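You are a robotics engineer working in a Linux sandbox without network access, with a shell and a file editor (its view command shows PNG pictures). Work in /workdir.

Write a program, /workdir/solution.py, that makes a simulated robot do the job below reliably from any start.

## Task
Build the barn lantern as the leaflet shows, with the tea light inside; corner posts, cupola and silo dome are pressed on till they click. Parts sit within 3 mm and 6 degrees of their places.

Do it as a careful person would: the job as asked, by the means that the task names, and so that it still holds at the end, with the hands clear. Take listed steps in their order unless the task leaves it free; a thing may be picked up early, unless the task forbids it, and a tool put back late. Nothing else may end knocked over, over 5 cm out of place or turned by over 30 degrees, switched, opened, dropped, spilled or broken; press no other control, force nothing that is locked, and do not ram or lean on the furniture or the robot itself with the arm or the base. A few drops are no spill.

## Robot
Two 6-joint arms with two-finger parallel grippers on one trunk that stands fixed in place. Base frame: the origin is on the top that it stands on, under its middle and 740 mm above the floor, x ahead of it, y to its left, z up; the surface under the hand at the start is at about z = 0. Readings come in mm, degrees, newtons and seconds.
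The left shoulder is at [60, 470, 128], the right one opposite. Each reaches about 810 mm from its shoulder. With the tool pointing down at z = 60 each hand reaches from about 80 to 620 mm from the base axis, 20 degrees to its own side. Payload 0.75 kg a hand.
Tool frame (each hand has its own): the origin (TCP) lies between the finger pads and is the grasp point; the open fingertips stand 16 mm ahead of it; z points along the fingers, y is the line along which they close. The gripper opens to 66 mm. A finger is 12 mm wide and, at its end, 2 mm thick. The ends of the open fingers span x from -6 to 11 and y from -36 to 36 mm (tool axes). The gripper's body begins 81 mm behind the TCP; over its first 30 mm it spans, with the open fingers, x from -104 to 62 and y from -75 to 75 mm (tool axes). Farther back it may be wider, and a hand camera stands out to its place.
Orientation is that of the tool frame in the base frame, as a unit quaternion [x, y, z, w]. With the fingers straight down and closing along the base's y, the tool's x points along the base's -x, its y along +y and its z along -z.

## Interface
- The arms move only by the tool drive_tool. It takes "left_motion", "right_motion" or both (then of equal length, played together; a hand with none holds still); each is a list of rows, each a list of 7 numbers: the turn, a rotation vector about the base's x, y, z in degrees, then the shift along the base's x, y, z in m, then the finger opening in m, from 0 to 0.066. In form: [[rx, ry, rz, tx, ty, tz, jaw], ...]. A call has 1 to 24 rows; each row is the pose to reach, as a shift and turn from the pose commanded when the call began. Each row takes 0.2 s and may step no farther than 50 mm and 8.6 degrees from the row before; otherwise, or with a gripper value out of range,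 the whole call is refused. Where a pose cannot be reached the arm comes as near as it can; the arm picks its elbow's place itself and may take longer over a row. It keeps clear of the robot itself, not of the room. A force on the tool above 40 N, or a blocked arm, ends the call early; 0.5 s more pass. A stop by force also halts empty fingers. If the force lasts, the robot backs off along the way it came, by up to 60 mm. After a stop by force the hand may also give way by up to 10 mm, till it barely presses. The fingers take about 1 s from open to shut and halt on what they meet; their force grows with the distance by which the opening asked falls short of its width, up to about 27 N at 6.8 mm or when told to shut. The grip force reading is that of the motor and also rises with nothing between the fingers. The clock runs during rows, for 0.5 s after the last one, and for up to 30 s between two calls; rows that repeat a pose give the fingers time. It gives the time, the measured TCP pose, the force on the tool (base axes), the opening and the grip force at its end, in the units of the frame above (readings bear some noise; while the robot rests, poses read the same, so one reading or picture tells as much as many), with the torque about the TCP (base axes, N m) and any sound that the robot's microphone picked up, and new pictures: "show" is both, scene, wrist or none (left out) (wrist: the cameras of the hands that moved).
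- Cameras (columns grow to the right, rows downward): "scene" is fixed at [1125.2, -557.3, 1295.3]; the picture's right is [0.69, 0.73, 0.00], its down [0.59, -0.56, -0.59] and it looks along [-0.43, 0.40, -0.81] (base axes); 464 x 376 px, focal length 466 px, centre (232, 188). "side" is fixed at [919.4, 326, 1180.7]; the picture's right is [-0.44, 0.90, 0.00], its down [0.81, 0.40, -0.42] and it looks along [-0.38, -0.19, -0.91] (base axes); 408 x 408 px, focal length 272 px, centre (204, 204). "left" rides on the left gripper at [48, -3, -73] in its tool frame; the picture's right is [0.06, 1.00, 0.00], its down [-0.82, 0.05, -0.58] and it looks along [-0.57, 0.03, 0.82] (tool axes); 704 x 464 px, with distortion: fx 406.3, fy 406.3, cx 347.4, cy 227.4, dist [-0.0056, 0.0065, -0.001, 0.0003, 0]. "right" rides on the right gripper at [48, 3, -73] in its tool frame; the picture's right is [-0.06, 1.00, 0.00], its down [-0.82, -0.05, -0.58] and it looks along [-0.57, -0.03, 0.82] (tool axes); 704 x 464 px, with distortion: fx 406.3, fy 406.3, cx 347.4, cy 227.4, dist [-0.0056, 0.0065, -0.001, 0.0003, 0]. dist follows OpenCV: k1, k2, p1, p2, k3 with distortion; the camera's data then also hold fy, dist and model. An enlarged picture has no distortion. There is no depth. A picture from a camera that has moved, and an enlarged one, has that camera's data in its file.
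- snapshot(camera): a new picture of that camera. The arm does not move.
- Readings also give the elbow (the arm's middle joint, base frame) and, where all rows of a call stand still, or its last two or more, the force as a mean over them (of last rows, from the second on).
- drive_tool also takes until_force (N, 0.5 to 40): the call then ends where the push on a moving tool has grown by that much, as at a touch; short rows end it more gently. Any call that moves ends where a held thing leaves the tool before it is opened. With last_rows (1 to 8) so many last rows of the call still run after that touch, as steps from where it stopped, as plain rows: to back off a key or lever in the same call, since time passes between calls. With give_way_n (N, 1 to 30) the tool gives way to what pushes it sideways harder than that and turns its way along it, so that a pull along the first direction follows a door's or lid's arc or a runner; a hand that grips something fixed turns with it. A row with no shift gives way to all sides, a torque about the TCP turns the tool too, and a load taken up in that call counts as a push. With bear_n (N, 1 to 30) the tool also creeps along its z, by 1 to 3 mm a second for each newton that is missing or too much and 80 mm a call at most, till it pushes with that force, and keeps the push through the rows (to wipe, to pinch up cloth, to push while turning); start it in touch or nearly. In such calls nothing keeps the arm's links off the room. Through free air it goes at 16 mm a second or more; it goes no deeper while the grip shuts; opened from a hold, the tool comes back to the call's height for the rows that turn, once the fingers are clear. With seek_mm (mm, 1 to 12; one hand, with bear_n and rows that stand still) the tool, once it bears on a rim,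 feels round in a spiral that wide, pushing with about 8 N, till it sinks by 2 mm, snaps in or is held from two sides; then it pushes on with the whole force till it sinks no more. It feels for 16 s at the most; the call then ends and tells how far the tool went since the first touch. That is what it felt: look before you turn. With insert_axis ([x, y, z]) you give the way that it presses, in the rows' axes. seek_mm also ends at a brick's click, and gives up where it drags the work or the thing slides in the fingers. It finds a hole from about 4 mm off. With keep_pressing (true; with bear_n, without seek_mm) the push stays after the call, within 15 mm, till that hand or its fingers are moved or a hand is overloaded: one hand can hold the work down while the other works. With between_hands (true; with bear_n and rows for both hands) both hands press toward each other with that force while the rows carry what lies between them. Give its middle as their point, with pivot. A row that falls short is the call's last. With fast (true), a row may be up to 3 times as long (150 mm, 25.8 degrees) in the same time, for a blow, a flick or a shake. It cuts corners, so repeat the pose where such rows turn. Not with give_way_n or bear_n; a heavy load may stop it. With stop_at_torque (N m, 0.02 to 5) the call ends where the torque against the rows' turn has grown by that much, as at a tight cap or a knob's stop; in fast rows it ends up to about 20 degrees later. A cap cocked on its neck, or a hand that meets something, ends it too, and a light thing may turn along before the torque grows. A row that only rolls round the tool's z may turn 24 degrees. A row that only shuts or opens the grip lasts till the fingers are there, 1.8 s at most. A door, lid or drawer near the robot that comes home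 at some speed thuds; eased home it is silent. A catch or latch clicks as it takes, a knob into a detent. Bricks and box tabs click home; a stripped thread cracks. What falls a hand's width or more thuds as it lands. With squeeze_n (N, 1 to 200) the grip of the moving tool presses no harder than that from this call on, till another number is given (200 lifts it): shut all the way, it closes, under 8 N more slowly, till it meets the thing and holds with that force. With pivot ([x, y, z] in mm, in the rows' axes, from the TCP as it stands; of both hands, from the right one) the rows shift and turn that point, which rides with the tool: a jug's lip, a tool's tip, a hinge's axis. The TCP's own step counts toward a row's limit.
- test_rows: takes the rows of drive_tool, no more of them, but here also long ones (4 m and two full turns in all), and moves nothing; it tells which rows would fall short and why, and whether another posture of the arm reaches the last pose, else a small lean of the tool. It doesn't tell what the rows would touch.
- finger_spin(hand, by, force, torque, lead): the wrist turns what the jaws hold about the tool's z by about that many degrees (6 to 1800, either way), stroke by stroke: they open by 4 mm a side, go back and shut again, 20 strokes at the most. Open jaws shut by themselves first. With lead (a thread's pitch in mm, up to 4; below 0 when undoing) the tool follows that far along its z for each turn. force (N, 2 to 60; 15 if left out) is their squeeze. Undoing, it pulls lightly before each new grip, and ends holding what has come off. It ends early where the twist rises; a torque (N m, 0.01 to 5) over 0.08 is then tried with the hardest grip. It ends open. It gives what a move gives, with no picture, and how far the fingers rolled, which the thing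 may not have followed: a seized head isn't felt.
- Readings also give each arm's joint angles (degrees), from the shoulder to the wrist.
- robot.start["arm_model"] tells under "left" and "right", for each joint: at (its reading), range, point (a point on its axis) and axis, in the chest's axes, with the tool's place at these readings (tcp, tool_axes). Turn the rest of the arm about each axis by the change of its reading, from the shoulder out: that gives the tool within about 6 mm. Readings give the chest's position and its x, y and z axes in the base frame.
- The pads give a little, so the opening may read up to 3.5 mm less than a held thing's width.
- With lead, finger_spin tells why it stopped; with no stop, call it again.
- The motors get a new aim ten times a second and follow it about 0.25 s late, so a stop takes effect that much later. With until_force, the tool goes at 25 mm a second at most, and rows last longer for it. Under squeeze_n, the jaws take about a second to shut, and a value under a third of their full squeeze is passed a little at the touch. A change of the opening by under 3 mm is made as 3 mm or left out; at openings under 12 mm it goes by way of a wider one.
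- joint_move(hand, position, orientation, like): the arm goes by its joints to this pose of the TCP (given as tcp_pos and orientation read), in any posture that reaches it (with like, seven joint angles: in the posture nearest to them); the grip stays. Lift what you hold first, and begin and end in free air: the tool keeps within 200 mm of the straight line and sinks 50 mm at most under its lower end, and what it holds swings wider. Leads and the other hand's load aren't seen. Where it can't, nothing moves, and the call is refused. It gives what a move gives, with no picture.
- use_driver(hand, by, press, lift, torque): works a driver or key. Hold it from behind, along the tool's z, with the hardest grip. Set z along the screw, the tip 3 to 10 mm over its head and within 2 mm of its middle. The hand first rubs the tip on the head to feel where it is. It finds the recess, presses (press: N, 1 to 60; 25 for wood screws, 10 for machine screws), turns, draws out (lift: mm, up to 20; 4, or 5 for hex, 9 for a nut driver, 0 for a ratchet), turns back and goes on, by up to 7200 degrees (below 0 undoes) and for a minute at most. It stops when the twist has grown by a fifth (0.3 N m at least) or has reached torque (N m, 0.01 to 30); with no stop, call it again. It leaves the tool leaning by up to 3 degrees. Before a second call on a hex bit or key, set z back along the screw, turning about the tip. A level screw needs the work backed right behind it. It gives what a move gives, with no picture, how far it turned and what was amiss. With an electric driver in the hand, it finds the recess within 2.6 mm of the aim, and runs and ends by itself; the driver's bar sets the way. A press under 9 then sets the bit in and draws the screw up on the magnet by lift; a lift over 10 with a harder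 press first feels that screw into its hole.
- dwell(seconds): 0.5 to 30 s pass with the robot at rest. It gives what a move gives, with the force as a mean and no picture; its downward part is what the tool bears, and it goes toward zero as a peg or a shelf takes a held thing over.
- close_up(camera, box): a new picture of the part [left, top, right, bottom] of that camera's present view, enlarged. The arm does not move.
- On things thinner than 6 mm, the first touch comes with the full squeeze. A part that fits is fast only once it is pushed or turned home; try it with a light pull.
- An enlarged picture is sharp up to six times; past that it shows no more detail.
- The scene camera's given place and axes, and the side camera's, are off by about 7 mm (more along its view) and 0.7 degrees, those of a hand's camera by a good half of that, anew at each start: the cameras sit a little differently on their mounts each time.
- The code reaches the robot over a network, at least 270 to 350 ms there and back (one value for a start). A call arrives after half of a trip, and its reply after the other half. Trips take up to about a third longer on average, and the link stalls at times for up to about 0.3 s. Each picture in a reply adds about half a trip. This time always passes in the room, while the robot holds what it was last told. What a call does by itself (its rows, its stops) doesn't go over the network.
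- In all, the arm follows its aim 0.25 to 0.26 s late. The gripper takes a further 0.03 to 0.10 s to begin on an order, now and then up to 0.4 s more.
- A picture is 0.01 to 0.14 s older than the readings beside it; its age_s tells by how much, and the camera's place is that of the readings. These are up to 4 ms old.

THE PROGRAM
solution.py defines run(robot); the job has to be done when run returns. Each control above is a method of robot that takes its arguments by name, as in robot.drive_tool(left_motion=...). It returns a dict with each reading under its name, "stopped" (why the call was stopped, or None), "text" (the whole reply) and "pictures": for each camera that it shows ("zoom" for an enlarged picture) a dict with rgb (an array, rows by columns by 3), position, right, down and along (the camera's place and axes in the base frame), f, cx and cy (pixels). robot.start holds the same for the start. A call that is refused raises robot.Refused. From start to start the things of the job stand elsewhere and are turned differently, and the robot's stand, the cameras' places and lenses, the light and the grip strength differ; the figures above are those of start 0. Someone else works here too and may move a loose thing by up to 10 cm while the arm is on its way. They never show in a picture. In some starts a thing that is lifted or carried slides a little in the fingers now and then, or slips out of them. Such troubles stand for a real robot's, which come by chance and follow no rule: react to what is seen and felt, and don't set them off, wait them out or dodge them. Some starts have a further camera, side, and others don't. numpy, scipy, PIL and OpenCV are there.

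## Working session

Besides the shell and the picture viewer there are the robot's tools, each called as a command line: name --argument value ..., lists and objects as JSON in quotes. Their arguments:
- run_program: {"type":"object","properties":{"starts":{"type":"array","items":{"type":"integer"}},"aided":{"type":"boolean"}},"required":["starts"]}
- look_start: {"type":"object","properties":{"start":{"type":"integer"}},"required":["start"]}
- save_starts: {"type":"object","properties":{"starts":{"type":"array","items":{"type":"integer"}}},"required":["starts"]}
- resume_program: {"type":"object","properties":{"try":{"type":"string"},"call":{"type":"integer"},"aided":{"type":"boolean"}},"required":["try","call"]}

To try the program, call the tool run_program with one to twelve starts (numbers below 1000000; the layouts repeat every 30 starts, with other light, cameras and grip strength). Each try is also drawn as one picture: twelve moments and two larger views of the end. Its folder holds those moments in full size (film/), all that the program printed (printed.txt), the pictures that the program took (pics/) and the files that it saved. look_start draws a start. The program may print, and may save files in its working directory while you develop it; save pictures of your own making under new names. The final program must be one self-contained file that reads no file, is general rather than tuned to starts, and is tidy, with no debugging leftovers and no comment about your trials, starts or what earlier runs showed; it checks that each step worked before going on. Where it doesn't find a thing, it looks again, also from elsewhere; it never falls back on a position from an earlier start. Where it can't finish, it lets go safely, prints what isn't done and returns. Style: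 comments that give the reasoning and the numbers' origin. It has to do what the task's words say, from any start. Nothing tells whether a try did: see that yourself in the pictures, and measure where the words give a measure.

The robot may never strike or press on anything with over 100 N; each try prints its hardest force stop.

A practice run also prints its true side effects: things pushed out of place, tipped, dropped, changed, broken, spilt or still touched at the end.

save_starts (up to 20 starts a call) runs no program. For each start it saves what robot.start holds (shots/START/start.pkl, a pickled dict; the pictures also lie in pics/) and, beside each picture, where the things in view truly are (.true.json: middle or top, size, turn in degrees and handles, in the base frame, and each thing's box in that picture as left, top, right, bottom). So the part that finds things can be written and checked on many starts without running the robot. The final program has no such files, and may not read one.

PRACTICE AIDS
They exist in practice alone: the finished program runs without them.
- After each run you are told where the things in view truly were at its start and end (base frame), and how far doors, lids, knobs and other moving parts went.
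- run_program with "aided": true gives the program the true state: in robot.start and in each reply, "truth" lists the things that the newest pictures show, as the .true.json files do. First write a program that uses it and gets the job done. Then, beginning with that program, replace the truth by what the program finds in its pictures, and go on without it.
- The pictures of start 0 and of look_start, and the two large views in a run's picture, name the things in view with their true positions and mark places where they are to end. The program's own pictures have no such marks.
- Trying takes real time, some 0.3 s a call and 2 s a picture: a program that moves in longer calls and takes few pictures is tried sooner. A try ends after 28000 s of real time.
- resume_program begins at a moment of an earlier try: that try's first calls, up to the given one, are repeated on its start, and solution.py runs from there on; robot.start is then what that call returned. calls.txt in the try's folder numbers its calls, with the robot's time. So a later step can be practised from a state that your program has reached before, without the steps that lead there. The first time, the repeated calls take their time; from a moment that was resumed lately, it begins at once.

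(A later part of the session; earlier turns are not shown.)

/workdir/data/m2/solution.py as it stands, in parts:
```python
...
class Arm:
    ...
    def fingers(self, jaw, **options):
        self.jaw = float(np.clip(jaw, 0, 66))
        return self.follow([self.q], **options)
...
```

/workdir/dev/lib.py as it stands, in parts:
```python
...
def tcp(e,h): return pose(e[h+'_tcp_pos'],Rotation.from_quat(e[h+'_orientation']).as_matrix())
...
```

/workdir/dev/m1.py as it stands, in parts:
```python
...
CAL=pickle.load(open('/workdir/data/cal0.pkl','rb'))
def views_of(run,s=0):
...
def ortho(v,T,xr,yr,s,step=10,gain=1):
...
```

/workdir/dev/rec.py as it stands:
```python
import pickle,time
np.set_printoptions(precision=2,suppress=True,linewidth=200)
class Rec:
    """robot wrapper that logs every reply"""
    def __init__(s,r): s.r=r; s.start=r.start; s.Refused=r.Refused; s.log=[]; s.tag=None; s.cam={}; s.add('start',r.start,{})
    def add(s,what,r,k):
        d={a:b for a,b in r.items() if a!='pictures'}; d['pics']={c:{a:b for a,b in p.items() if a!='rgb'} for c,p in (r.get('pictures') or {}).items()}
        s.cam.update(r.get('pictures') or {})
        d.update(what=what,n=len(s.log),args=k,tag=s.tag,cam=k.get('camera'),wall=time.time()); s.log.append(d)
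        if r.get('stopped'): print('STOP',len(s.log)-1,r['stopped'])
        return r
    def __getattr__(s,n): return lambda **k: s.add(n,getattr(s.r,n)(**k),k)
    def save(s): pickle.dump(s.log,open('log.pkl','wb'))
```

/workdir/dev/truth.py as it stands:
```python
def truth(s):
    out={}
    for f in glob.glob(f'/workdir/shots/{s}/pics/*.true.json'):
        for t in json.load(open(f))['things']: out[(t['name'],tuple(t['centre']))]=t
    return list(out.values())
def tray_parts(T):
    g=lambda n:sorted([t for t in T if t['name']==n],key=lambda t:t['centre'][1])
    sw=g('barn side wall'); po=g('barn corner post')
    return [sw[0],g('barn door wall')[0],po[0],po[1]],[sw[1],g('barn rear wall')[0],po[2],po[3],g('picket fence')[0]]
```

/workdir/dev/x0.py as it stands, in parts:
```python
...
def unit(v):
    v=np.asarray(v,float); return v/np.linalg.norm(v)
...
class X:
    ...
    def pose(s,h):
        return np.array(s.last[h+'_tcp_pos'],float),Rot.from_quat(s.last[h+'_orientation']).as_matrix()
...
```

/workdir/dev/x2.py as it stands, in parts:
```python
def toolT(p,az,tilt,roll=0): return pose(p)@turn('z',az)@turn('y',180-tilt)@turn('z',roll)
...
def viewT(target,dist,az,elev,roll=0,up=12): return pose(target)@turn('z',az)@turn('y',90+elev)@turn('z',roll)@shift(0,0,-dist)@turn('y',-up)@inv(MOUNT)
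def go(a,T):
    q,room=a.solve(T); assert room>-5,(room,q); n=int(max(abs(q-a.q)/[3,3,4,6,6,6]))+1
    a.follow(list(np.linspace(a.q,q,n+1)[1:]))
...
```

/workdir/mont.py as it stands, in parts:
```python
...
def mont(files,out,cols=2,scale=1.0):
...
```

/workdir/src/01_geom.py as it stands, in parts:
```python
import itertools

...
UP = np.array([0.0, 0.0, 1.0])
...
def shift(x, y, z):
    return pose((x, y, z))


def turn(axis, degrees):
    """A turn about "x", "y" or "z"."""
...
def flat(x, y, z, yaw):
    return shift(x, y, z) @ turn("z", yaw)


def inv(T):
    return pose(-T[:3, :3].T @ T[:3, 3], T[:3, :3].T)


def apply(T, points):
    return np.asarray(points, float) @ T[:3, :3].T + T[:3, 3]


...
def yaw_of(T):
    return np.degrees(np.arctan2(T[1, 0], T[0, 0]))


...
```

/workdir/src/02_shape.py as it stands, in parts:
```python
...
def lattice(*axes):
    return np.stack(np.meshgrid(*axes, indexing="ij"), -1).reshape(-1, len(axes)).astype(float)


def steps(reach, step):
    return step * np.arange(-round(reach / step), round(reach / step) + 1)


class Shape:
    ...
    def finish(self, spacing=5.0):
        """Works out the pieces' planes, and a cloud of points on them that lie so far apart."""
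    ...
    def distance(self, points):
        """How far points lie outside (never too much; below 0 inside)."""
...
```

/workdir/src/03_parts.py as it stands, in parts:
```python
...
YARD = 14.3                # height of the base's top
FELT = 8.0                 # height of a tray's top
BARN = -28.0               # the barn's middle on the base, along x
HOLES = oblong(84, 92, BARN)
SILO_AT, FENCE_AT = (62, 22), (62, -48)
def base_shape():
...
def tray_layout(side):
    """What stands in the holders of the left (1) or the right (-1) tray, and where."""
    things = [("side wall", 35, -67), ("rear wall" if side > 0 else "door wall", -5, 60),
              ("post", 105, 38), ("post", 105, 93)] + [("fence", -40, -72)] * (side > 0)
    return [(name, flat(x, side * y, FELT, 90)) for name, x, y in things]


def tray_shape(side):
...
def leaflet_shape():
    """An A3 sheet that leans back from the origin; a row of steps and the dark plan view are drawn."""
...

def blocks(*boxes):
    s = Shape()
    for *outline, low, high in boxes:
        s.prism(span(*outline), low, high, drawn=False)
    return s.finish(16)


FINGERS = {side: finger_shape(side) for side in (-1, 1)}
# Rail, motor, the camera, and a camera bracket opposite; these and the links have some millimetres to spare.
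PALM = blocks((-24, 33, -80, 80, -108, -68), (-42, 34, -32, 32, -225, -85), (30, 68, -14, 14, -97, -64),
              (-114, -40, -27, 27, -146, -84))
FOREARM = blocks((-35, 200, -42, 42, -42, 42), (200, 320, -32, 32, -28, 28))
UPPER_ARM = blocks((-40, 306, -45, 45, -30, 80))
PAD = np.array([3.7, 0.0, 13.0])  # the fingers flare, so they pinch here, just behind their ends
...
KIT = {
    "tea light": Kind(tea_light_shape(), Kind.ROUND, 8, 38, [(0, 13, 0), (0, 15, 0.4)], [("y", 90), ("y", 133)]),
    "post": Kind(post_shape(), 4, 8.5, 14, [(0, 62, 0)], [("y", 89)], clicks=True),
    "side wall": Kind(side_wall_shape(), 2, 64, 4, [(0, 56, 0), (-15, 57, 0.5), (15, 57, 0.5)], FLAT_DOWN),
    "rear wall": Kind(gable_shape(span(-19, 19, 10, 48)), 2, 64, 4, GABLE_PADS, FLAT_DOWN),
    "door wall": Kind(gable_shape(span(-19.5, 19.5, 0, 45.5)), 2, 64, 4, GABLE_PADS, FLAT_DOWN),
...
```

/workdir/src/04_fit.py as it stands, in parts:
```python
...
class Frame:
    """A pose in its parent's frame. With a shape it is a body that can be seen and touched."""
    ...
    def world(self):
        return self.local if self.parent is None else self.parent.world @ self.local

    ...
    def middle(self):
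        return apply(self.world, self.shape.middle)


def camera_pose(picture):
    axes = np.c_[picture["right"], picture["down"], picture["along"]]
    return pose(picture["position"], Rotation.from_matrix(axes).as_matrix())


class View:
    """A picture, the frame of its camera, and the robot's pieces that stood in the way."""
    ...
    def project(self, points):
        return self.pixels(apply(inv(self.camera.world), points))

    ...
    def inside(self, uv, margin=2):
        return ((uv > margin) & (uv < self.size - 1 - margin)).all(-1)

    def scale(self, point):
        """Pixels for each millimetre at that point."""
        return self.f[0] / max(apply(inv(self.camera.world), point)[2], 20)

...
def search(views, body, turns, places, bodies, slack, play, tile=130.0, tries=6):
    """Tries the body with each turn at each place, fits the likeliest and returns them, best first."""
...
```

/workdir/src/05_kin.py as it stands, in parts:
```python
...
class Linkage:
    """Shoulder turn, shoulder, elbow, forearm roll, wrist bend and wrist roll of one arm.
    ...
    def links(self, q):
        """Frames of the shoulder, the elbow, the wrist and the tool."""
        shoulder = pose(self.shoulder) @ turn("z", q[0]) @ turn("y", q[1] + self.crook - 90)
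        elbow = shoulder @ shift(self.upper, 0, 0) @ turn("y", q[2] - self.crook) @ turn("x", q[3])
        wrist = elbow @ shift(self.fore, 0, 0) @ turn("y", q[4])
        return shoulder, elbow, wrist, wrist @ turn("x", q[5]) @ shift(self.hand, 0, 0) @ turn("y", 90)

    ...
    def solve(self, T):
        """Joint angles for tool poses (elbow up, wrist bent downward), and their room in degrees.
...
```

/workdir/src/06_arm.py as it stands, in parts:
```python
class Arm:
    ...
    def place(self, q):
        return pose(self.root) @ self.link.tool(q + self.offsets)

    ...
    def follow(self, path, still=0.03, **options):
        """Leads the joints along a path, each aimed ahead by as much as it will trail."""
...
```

```bash
cd /workdir && cat > src/07_hand.py <<'E'


# ----------------------------------------------------------------------------
# Hands: an arm with its body and camera, which finds its way among the things
# ----------------------------------------------------------------------------

class Setback(Exception):
    """Something didn't go as planned; a fresh look and another try may help."""


def separation(these, those, enough=30.0):
    """The least distance between two sets of bodies, less what they are grown by."""
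    least, those = enough, [(b, inv(b.world)) for b in those]
    for a in these:
        A = a.world
        for b, back in those:
            T, spare = back @ A, a.grow + b.grow
            reach = (np.abs(T[:3, :3]) @ (a.shape.high - a.shape.low) + b.shape.high - b.shape.low) / 2
            if (np.abs(apply(T, a.shape.middle) - b.shape.middle) - reach).max() - spare < least:
                least = min(least, b.shape.distance(apply(T, a.shape.cloud)).min() - spare,
                            a.shape.distance(apply(inv(T), b.shape.cloud)).min() - spare)
    return least


def gripper(tool, gap):
    """The two fingers and the palm on a tool frame."""
    return [Frame(shift(0, side * gap / 2, 0), tool, FINGERS[side], 0.5) for side in (-1, 1)] + [
        Frame(np.eye(4), tool, PALM, 3)]


class Camera:
    def __init__(self, robot, name, frame):
        self.robot, self.name = robot, name
        self.lens = View(robot.start["pictures"][name], frame)

    def take(self, point=None, half=0.0):
        """A new picture: all of it, or enlarged to show half mm on every side of a point."""
        share = 1 if point is None else max(2 * half * self.lens.scale(point) / self.lens.size[1], 1 / 6)
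        if share > 0.8:
            return self.robot.snapshot(camera=self.name)["pictures"][self.name]
        size = np.round(self.lens.size * share)
        corner = np.clip(np.round(self.lens.project([point])[0] - size / 2), 0, self.lens.size - size)
        box = [int(edge) for edge in (*corner, *(corner + size))]
        return self.robot.close_up(camera=self.name, box=box)["pictures"]["zoom"]


class Hand(Arm):
    PACE = np.array([3.5, 3.5, 4.5, 7, 7, 7])  # degrees a row; about 180 mm a second at the tool

    def __init__(self, robot, name, bench):
        self.frame, self.bench, self.load = Frame(np.eye(4)), bench, None
        super().__init__(robot, name)
        self.told_mount = inv(self.reading) @ camera_pose(robot.start["pictures"][name])
        self.mount = Frame(self.told_mount, self.frame)
        self.camera = Camera(robot, name, self.mount)
        # Above its own side of the table, where it hides nothing and is in nobody's way.
        self.rest = self.solve(shift(330, 1.1 * self.link.shoulder[1], 280) @ turn("y", 180))[0]

    def read(self, reply):
        super().read(reply)
        self.frame.local = self.tool

    def bodies(self, q=None, gap=None):
        """The arm's pieces, and what it carries, as they stand now or would at q."""
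        q = self.q if q is None else q
        shoulder, elbow, _, tool = (pose(self.root) @ T for T in self.link.links(q + self.offsets))
        load = [Frame(tool @ self.load.local, None, self.load.shape)] if self.load else []
        return [*gripper(Frame(tool), self.gap if gap is None else gap),
                Frame(elbow, None, FOREARM, 8), Frame(shoulder, None, UPPER_ARM, 8), *load]

    def clearance(self, q, gap=None, ignore=(), enough=30.0):
        things = [body for body in self.bench.obstacles() if body not in ignore]
        if self.other not in ignore:
            things += [Frame(body.world, None, body.shape, body.grow + 10) for body in self.other.bodies()]
        return separation(self.bodies(q, gap), things, enough)

    def strain(self, T):
        """How awkward these tool poses are for the arm: 0 is easy, infinite is out of reach."""
        q, room = self.solve(T)
        cost = (np.clip(10 - room, 0, None) / 8) ** 2 + (q[..., 3] / 85) ** 4
        cramped = (q[..., 2] > 150) | (q[..., 1] < -55)  # the hand would come near its own arm
        return np.where((room < 1) | (np.abs(q[..., 3]) > 110) | cramped, np.inf, cost)

    def route(self, goal, margin=25.0):
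        """Joint angles along a free way to goal: direct, or over raised points."""
        def raised(q, up, back):
            T = self.place(q)
            inward = unit((self.link.shoulder - T[:3, 3]) * (1, 1, 0))
            return np.r_[self.solve(pose(up * UP + back * inward) @ T)[0][:3], q[3:]]

        gap = max(self.gap, self.jaw)
        first, last = self.clearance(self.q, gap), self.clearance(goal, gap)
        lifts = [None, (40, 20), (30, 80), (100, 50), (90, 150), (170, 110), (170, 220)]
        ways = [[self.q, *[raised(q, *lift) for q, lift in ((self.q, a), (goal, b)) if lift], goal]
                for a, b in itertools.product(lifts, lifts)]
        rows = lambda way: np.r_[0, np.cumsum(np.abs(np.diff(way, axis=0) / self.PACE).max(1))]
        for way in sorted(ways, key=lambda way: rows(way)[-1]):
            marks = rows(way)
            n = int(marks[-1]) + 3
            pace = np.minimum(np.minimum(np.arange(n), np.arange(n)[::-1]) + 1, 3)  # eased at both ends
            at = np.cumsum(pace) / pace.sum() * marks[-1]
            path = np.array([np.interp(at, marks, joint) for joint in np.transpose(way)]).T
            # Near its ends a way need only be as free as they are.
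            need = np.minimum(margin, np.minimum(first + 5 * at, last + 5 * (marks[-1] - at)) - 1.5)
            if path[:, 2].min() > min(25, self.q[2] - 1) and all(
                    self.clearance(q, gap, enough=least) >= least for q, least in zip(path, need)):
                return path
        return None

    def travel(self, goal):
        path = self.route(goal)
        if path is None:
            raise Setback(f"the {self.name} hand finds no free way")
        self.follow(path)

    def park(self):
        if np.abs(self.q - self.rest).max() > 5:
            self.travel(self.rest)

    def look(self, point=None, half=0.0):
        """A view from this hand. Its camera hangs on a frame of its own, the tool as it stood then."""
        picture = self.camera.take(point, half)
        self.q = self.link.solve(camera_pose(picture) @ inv(self.told_mount))[0]
        self.frame.local = self.tool
        return View(picture, Frame(self.mount.local, Frame(self.tool)), self.bench.screens())

    def viewpoints(self, point, distances, elevations):
        """Postures that show a point above the fingers: joint angles, strain and the camera's place."""
        to_tool = turn("z", 90) @ turn("x", -14) @ inv(self.mount.local)
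        rolls = np.array([turn("z", roll) @ shift(0, 0, -d) @ to_tool for roll in steps(60, 20) for d in distances])
        sights = np.array([pose(point) @ turn("z", a) @ turn("y", 90 + e)
                           for a in range(0, 360, 15) for e in elevations])
        T = (sights[:, None] @ rolls).reshape(-1, 4, 4)
        T = T[self.strain(T) < 0.6]
        return self.solve(T)[0], self.strain(T), (T @ self.mount.local)[:, :3, 3]
E
cat > tmp/b.py <<'E'
exec(open('/workdir/dev/m1.py').read())
for run in ('data/m1','data/m2'):
    L,V=views_of(run)
    for k,v in V.items():
        o='left' if v.hand=='right' else 'right'; p=apply(v.tools[o],(0,0,-90)); uv=v.project([p])[0]
        if v.inside(uv,-20) and apply(inv(v.camera.world),p)[2]>50: print(run,k,v.hand,uv,v.scale(p),v.e[o+'_finger_gap'])
p=L[0]['pics']['left']; print(inv(tcp(L[0],'left'))@camera_pose(p))
print(shift(48,0,-73)@turn('y',-35)@turn('z',90)); print(turn('y',-14)@turn('z',90)-turn('z',90)@turn('x',-14))
E
python3 tmp/b.py; ls runs/01[012]*/pics | grep -c png; grep -c scene runs/01[012]*/calls.txt
```

```text
data/m1 91 left [336.76 203.31] 1.0714989623901077 30.0
data/m1 92 left [361.45 231.65] 1.833389314923955 30.0
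data/m1 95 left [337.45 202.38] 1.0713081544415914 30.0
data/m1 96 left [362.63 230.06] 1.833062832802841 30.0
data/m1 102 left [338.3  202.07] 1.0730794530226413 30.0
data/m1 103 left [364.08 229.51] 1.836093614918386 30.0
data/m1 108 left [337.3 203. ] 1.07198805160597 66.0
data/m1 109 left [362.38 231.12] 1.8342261714902055 66.0
data/m2 108 left [ 42.01 446.23] 3.0457351517716047 23.1
data/m2 114 left [180.58 307.77] 2.1672755162009114 23.1
[[  0.06  -0.82  -0.57  48.43]
 [  1.     0.05   0.03  -2.33]
 [  0.    -0.57   0.82 -73.02]
 [  0.     0.     0.     1.  ]]
[[  0.    -0.82  -0.57  48.  ]
 [  1.     0.     0.     0.  ]
 [  0.    -0.57   0.82 -73.  ]
 [  0.     0.     0.     1.  ]]
[[-0.  0.  0.  0.]
 [ 0.  0. -0.  0.]
 [ 0.  0.  0.  0.]
 [ 0.  0.  0.  0.]]
111
runs/010_start0/calls.txt:0
runs/011_start0/calls.txt:0
runs/012_start0/calls.txt:0
```

```bash
cd /workdir && cat > dev/e9.py <<'E'
def main():
    B.fingers(66)
    V=viewT([450,-150,260],430,-55,8,0,14); go(B,V)
    for gap in (3,66):
        A.fingers(gap)
        for az in (35,125,-55,80,-10):
            go(A,toolT([450,-150,160],az,0)); R.tag=('hand',az,gap); R.close_up(camera='left',box=[152,0,552,264])
    go(A,toolT([520,-100,160],35,30)); go(B,viewT([230,-340,300],620,-85,8,0,14)); R.close_up(camera='left',box=[102,0,602,330])
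    R.close_up(camera='scene',box=[0,60,232,248]); R.snapshot(camera='side')
E
cat src/0[156]*.py dev/rec.py dev/x2.py dev/e9.py > solution.py
```

```text
(no output)
```

run_program --starts '[0]' --aided true

```text
start 0: the program ran to its end; ended at 86 s after 38 calls; force stops 0; side effects: none; picture: runs/013_start0/film.png
truly, at the start (base frame, mm): barn yard base middle [508.0, -4.0, 7.0], turned -146.0 degrees; led tea light middle [560.0, -379.0, 27.0], turned 129.0 degrees; barn side wall middle [524.0, -236.0, 40.0], turned 102.0 degrees; barn side wall middle [556.0, 210.0, 40.0], turned 85.0 degrees; barn door wall middle [510.0, -368.0, 60.0], turned 102.0 degrees; barn rear wall middle [527.0, 339.0, 60.0], turned 85.0 degrees; barn roof middle [408.0, -307.0, 43.0], turned 15.0 degrees; fish weather vane middle [267.0, 270.0, 15.0], turned 72.0 degrees; barn silo middle [482.0, 319.0, 58.0], turned -81.0 degrees; picket fence middle [481.0, 211.0, 28.0], turned 85.0 degrees; barn corner post middle [625.0, -379.0, 45.0], turned 102.0 degrees; barn corner post middle [639.0, 364.0, 45.0], turned 85.0 degrees; barn corner post middle [614.0, -325.0, 45.0], turned 102.0 degrees; barn corner post middle [635.0, 309.0, 45.0], turned 85.0 degrees; barn cupola middle [363.0, 321.0, 14.0], turned 133.0 degrees; silo dome middle [652.0, 208.0, 20.0], turned -89.0 degrees
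truly, at the end (base frame, mm): barn yard base middle [508.0, -4.0, 7.0], turned -146.0 degrees; led tea light middle [560.0, -379.0, 27.0], turned 129.0 degrees; barn side wall middle [524.0, -236.0, 40.0], turned 102.0 degrees; barn side wall middle [556.0, 210.0, 40.0], turned 85.0 degrees; barn door wall middle [510.0, -368.0, 60.0], turned 102.0 degrees; barn rear wall middle [527.0, 339.0, 60.0], turned 85.0 degrees; barn roof middle [408.0, -307.0, 43.0], turned 15.0 degrees; fish weather vane middle [267.0, 270.0, 15.0], turned 72.0 degrees; barn silo middle [482.0, 319.0, 58.0], turned -81.0 degrees; picket fence middle [481.0, 211.0, 28.0], turned 85.0 degrees; barn corner post middle [625.0, -379.0, 45.0], turned 102.0 degrees; barn corner post middle [639.0, 364.0, 45.0], turned 85.0 degrees; barn corner post middle [614.0, -325.0, 45.0], turned 102.0 degrees; barn corner post middle [635.0, 309.0, 45.0], turned 85.0 degrees; barn cupola middle [363.0, 321.0, 14.0], turned 133.0 degrees; silo dome middle [652.0, 208.0, 20.0], turned -89.0 degrees
```

```bash
cd /workdir && cp -r runs/013_start0 data/m3 && cat > tmp/b.py <<'E'
exec(open('/workdir/dev/m1.py').read())
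L,V=views_of('data/m3'); V=list(V.values()); ims=[]
for i in (0,1,5,7):
    v=V[i]; T=v.tools['right']; e=apply(inv(T),v.camera.world[:3,3]); print(v.tag,e)
    P=T@(turn('x',-90) if abs(e[1])>abs(e[0]) else turn('z',90)@turn('x',-90))
    ims.append(ortho(v,P,(-130,110),(-25,215),3.2,20,1.8))
mont(ims,'tmp/o.png',2,1)
E
python3 tmp/b.py
```

```text
None [ -17.14  859.57 -115.85]
('hand', 35, 3) [   4.2   420.29 -162.82]
('hand', -10, 3) [ 300.76  295.98 -165.12]
('hand', 125, 66) [-421.83    7.77 -162.02]
```

View /workdir/tmp/o.png

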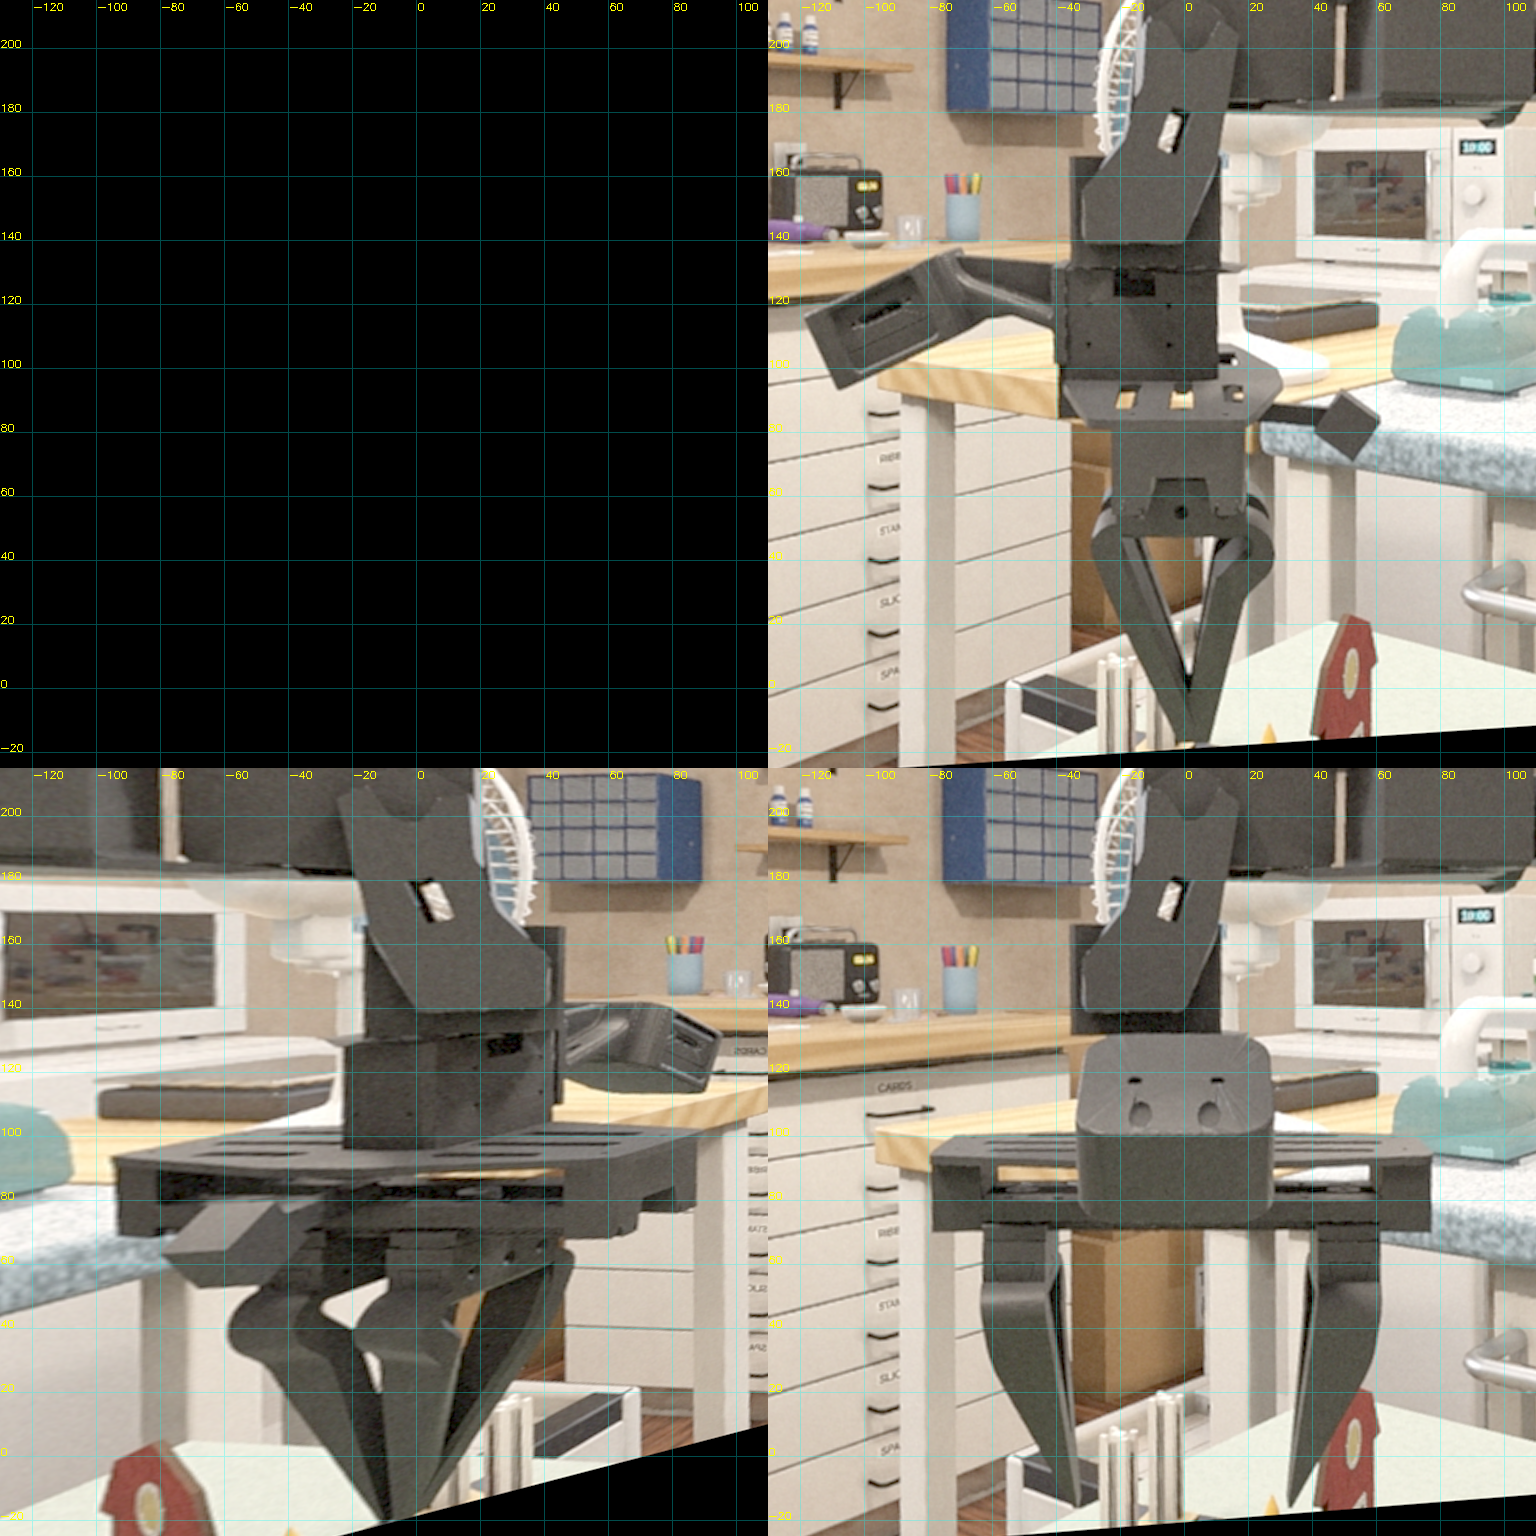

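```bash
cd /workdir && python3 - <<'E'
s=open('src/03_parts.py').read()
old=s[s.index("# Rail, motor, the camera"):s.index("FOREARM =")]
new='''# The rail in two steps, the motor, the wrist, the camera, and a bracket opposite.
PALM = blocks((-20, 23, -77, 77, -90, -68), (-34, 32, -77, 77, -101, -87), (-41, 16, -32, 32, -135, -100),
              (-38, 38, -38, 38, -225, -135), (30, 63, -24, 24, -93, -70), (-111, -40, -26, 26, -140, -95))
'''
s=s.replace(old,new); open('src/03_parts.py','w').write(s)
E
cat >> dev/lib.py <<'E'
def hulls(view,bodies,im=None,s=1.0,col=(0,255,255)):
    if im is None: im=cv2.resize(view.rgb[...,::-1],None,fx=s,fy=s,interpolation=cv2.INTER_CUBIC)
    for b in bodies:
        for p in b.shape.pieces: cv2.polylines(im,[cv2.convexHull((np.clip(view.project(apply(b.world,p)),-3000,3000)*s).astype(np.int32))],1,col,1,cv2.LINE_AA)
    return im
E
cat > tmp/b.py <<'E'
exec(open('/workdir/dev/m1.py').read())
L,V=views_of('data/m3'); V=list(V.values()); ims=[]
k=Linkage(L[0]['arm_model']['right'],np.array(L[0]['chest position']))
def bod(e):
    q=k.solve(tcp(e,'right'))[0]+CAL[0,'right']['off']; s,el,w,t=k.links(q)
    return gripper(Frame(t),e['right_finger_gap'])+[Frame(el,None,FOREARM),Frame(s,None,UPPER_ARM)]
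for v in (V[3],V[-1]): ims.append(hulls(v,bod(v.e)))
for e in L[-2:]:
    p=load(list(e['pics'].values())[0]['file']); ims.append(hulls(View(p,Frame(camera_pose(p))),bod(V[-1].e),s=1.3))
mont(ims,'tmp/o.png',2,1)
E
python3 tmp/b.py
```

```text
(no output)
```

View /workdir/tmp/o.png

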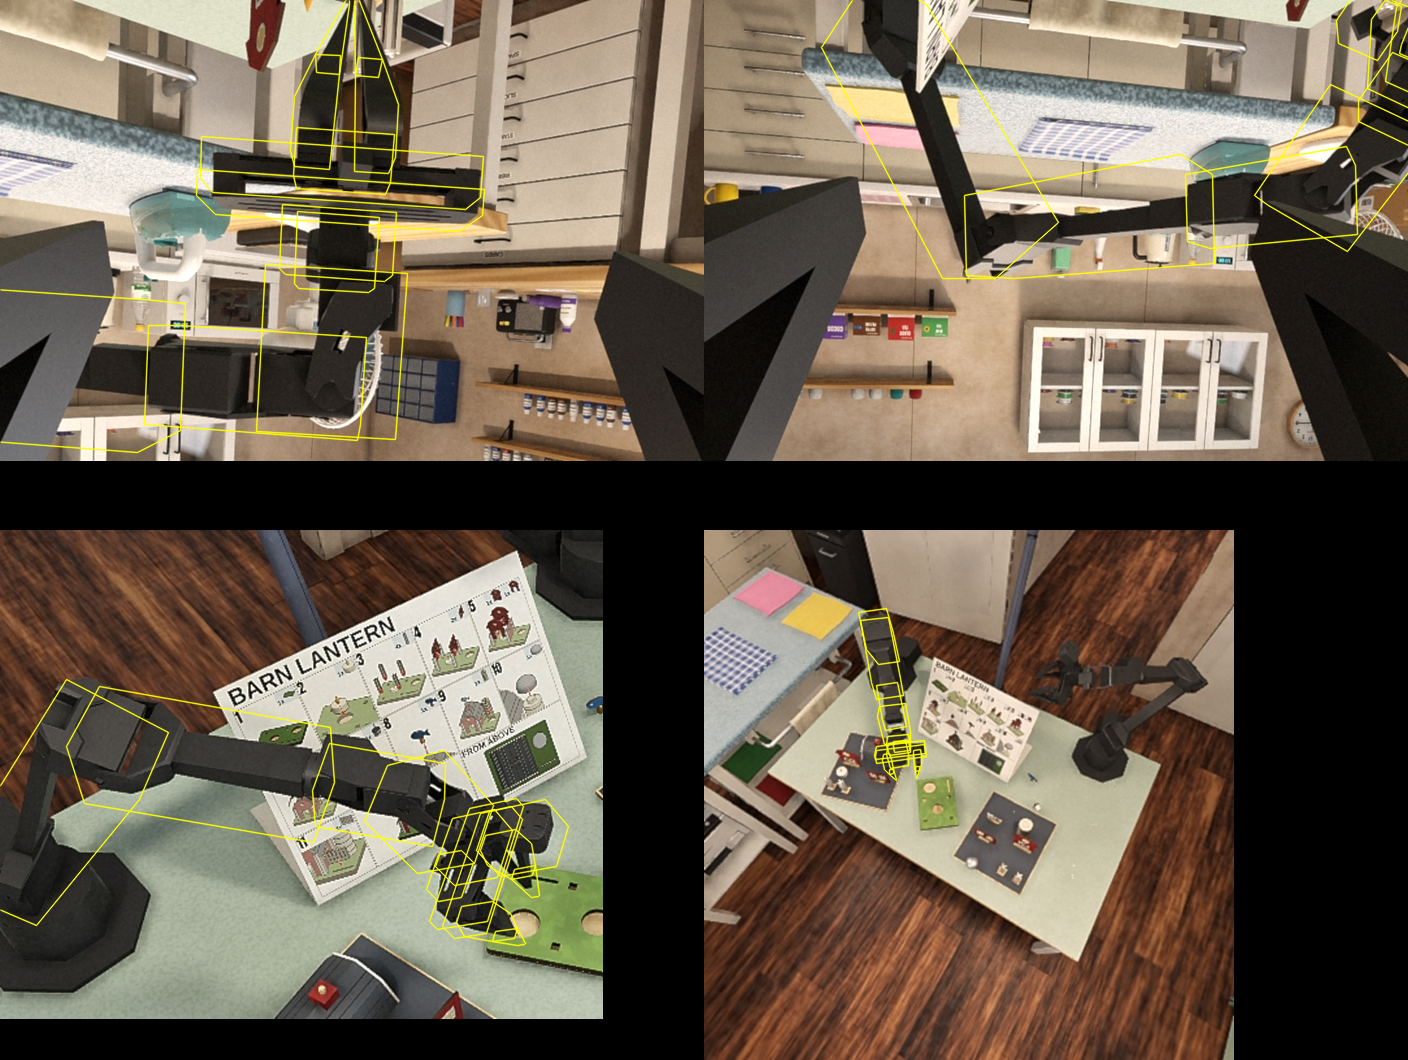

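```bash
cd /workdir && python3 - <<'E'
s=open('src/03_parts.py').read()
s=s.replace("FOREARM = blocks((-35, 200, -42, 42, -42, 42), (200, 320, -32, 32, -28, 28))","FOREARM = blocks((-25, 75, -45, 45, -45, 45), (75, 160, -22, 22, -22, 22), (160, 316, -30, 30, -28, 28))")
s=s.replace("UPPER_ARM = blocks((-40, 306, -45, 45, -30, 80))","UPPER_ARM = blocks((60, 306, -25, 25, -5, 72))")
s=s.replace('''def blocks(*boxes):''','''def blocks(*boxes, spacing=16):''').replace("    return s.finish(16)\n","    return s.finish(spacing)\n")
s+='''

# The leaflet's steps in their order: for each part, what it sits on and where in that thing's frame.
LEAFLET = [
    [("tea light", "base", shift(BARN, 0, YARD - 8))],
    [("post", "base", shift(*hole, YARD - 8.5)) for hole in HOLES],
    [("side wall", "base", flat(BARN + x, 0, YARD, 90)) for x in (-42, 42)],
    [("rear wall", "base", shift(BARN, 46, YARD)), ("door wall", "base", shift(BARN, -46, YARD))],
    [("roof", "base", shift(BARN, 0, 73))],
    [("cupola", "roof", shift(0, 0, 60.5))],
    [("vane", "cupola", flat(0, 0, 24.8, 180))],
    [("silo", "base", shift(*SILO_AT, YARD - 8))],
    [("dome", "silo", shift(0, 0, 92.2))],
    [("fence", "base", shift(*FENCE_AT, YARD - 8))],
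]
'''
open('src/03_parts.py','w').write(s)
E
cat > src/08_bench.py <<'E'


# ----------------------------------------------------------------------------
# The bench: where everything is believed to be
# ----------------------------------------------------------------------------

class Thing(Frame):
    def __init__(self, name, shape=None, grow=-0.15):
        self.name, self.kind, self.known = name, KIT.get(name), False
        super().__init__(np.eye(4), None, shape or self.kind.shape, grow)


class Seat(Frame):
    """Where a part belongs. Once a part is in it, the seats on top of it hang on that part."""

    def __init__(self, name, parent, local):
        self.name, self.kind, self.part = name, KIT[name], None
        super().__init__(local, parent, self.kind.shape)


class Bench:
    def __init__(self, robot):
        self.table = Frame(np.eye(4), None, blocks((-500, 1500, -1500, 1500, -100, 0), spacing=3000), 0)
        self.base, self.leaflet = Thing("base", base_shape()), Thing("leaflet", leaflet_shape(), 8)
        self.trays = {side: Thing("tray", tray_shape(side)) for side in (-1, 1)}
        self.parts = [Thing(name) for step in LEAFLET for name, _, _ in step]
        self.steps, frames = [], {"base": self.base}
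        for step in LEAFLET:
            self.steps.append([Seat(name, frames[under], local) for name, under, local in step])
            frames[step[0][0]] = self.steps[-1][0]
        self.seats = [seat for step in self.steps for seat in step]
        self.hands = [Hand(robot, name, self) for name in ("right", "left")]
        for hand, other in (self.hands, self.hands[::-1]):
            hand.other = other

    def things(self):
        return [t for t in (self.base, self.leaflet, *self.trays.values(), *self.parts) if t.known]

    def obstacles(self):
        return [self.table] + [t for t in self.things() if all(t is not hand.load for hand in self.hands)]

    def screens(self):
        return [body for hand in self.hands for body in hand.bodies()[:5]]

    def lantern(self):
        return [self.base] + [seat.part for seat in self.seats if seat.part]

    def loose(self, name=None):
        return [p for p in self.parts if p not in self.lantern() and name in (None, p.name)]

    def ground(self, places):
        """The height of the table, tray or base under these places."""
        heights = np.zeros(len(places))
        for thing, top in [(self.base, YARD)] + [(tray, FELT) for tray in self.trays.values()]:
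            if thing.known:
                probes = np.c_[places[:, :2], np.full(len(places), 4.0)]
                heights[thing.shape.distance(apply(inv(thing.world), probes)) < 0] = top
        return heights
E
cat > src/10_plan.py <<'E'


# ----------------------------------------------------------------------------
# Planning. Pointing straight down, a hand barely reaches the middle of the table, so it pinches
# a part at a slant that suits both the place where it lies and its seat.
# ----------------------------------------------------------------------------

APPROACH = 45.0   # the fingers come from so far back along their own line
HOVER = 14.0      # a part arrives so far above the mouth of its seat
LIFT = 25.0       # enough to draw a part out of its holder

Plan = collections.namedtuple("Plan", "cost hand part seat grasp spin")


def effort(hand, T, lift):
    """The cost of working at these tool poses, drawing back from them and lifting from them."""
    tilt = np.degrees(np.arccos(np.clip(-T[..., 2, 2], -1, 1)))
    lean = np.degrees(np.arcsin(np.clip(T[..., 2, 1], -1, 1)))
    strain = np.maximum(hand.strain(T), hand.strain(shift(0, 0, lift) @ T))
    return (tilt / 35) ** 2 + (lean / 20) ** 2 + np.maximum(strain, hand.strain(T @ shift(0, 0, -APPROACH)))


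def crowding(gap):
    """The cost of passing things so closely; poses are good to about 2 mm."""
    return np.inf if gap < 2 else (max(12 - gap, 0) / 7) ** 2


def crowding_at(hand, T, part, lift):
    """How closely the open hand comes to other things at T, behind it and above it."""
    bench, gap = hand.bench, part.kind.opening
    # The fingertips have to come close to what the part stands on; the rest of the hand doesn't.
    under = [t for t in bench.obstacles() if t is not part and t.shape.distance(
        apply(inv(t.world) @ shift(0, 0, -16) @ T, [PAD]))[0] < gap / 2 and t.middle[2] < apply(T, PAD)[2] - 8]
    under += [bench.table, *bench.trays.values()]
    tips = separation(gripper(Frame(T), gap), under)
    least = 4 * tips + 1
    for pose_ in (T, T @ shift(0, 0, -APPROACH), T @ shift(0, 0, -APPROACH / 2), shift(0, 0, lift) @ T):
        if least >= 2:
            least = min(least, hand.clearance(hand.solve(pose_)[0], gap, [part, hand.other, *under], 12))
    return crowding(least)


def best_grasp(hand, part, start, seat):
    """The cheapest way for this hand to take the part at pose start and to put it into the seat."""
    kind = part.kind
    poses, lifts = [start @ kind.grasps, seat.world @ kind.grasps], [LIFT, kind.entry + HOVER]
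    costs = np.array([effort(hand, T, lift) + kind.costs / 2 for T, lift in zip(poses, lifts)])
    checked = set()
    while True:  # clearances take long to work out, so only the favourites are checked
        sums = costs[:, kind.families].min(2).sum(0)
        family = kind.families[sums.argmin()]
        take, put = family[costs[:, family].argmin(1)]
        doubts = {(0, take), (1, put)} - checked
        if not doubts or sums.min() == np.inf:
            return Plan(sums.min(), hand, part, seat, kind.grasps[take], kind.grasps[put] @ inv(kind.grasps[take]))
        for end, i in doubts:
            costs[end, i] += crowding_at(hand, poses[end][i], part, lifts[end])
        checked |= doubts
E
cat > dev/fake.py <<'E'
exec(open('/workdir/dev/lib.py').read()); exec(open('/workdir/dev/truth.py').read())
NAMES={'barn rear wall':'rear wall','led tea light':'tea light','barn silo':'silo','barn door wall':'door wall','barn cupola':'cupola','picket fence':'fence','fish weather vane':'vane','barn side wall':'side wall','silo dome':'dome','barn corner post':'post','barn roof':'roof'}
class FakeRobot:
    def __init__(s,n): s.start=pickle.load(open(f'/workdir/shots/{n}/start.pkl','rb'))
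def fake_bench(n,seed=0):
    rng=np.random.default_rng(seed*100+n); r=FakeRobot(n); b=Bench(r); T=truth(n)
    for h in b.hands: h.q=h.rest.copy(); h.frame.local=h.tool
    t=[t for t in T if 'base' in t['name']][0]; b.base.local=flat(*t['centre'][:2],0,t['yaw']); b.base.known=True
    for side,ts in zip((-1,1),tray_parts(T)):
        w=ts[0]; b.trays[side].local=flat(*w['centre'][:2],FELT,w['yaw'])@inv(tray_layout(side)[0][1]); b.trays[side].known=True
    for t in T:
        if t['name'] in NAMES:
            p=[p for p in b.parts if p.name==NAMES[t['name']] and not p.known][0]; p.known=True
            R=turn('z',t['yaw']+180*(p.name=='vane'))
            if t['tilt']>2: R=turn('z',rng.uniform(0,360))@turn('x' if p.name=='vane' else 'y',t['tilt']) if p.name!='roof' else R
            p.local=pose(t['centre'])@R@pose(-p.shape.middle)
    p=r.start['pictures']['scene']; v=View(p,Frame(camera_pose(p))); fl=lambda T:[15,15,.01,.01,.01,5]
    e=search([v],b.base,[turn('z',yaw_of(b.base.local))],b.base.local[:3,3]+lattice(steps(60,6),steps(60,6),[0]),[],6,fl)[0][2][:3,3]-b.base.local[:3,3]
    b.leaflet.local=pose(-e)@search([v],b.leaflet,[turn('z',y) for y in steps(30,3)],lattice(290+steps(130,7),steps(220,7),[0]),[],6,fl,250)[0][2]; b.leaflet.known=True
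    return b
def plan_view(b,extra=(),s=.5):
    im=np.full((int(800*s),int(1300*s),3),255,'u1')
    for bodies,col in ((b.things(),(0,0,0)),(extra,(0,0,255))):
        for t in bodies:
            for p in t.shape.pieces:
                P=apply(t.world,p); cv2.polylines(im,[cv2.convexHull((np.c_[650-P[:,1],780-P[:,0]]*s*8).astype(np.int32))],1,col,1,cv2.LINE_AA,3)
    return im
E
cat > tmp/c.py <<'E'
exec(open('/workdir/dev/fake.py').read())
ims=[]
for n in range(20):
    b=fake_bench(n); ims.append(plan_view(b,s=.36)); cv2.putText(ims[-1],str(n),(5,20),0,.6,(255,0,0)); print(n,[p.name for p in b.parts if not p.known],end=';')
mont(ims,'tmp/o.png',4)
E
time python3 tmp/c.py 2>&1 | tail -3; sed -i 's/^import itertools/import collections\nimport itertools/' src/01_geom.py; time python3 tmp/c.py
```

```text
    Plan = collections.namedtuple("Plan", "cost hand part seat grasp spin")
           ^^^^^^^^^^^
NameError: name 'collections' is not defined. Did you forget to import 'collections'?
0 [];1 [];2 [];3 [];4 [];5 [];6 [];7 [];8 [];9 [];10 ['cupola'];11 [];12 ['vane'];13 [];14 [];15 [];16 [];17 [];18 [];19 [];
real	0m0.721s
user	0m0.834s
sys	0m0.055s

real	0m5.099s
user	0m5.009s
sys	0m0.211s
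```

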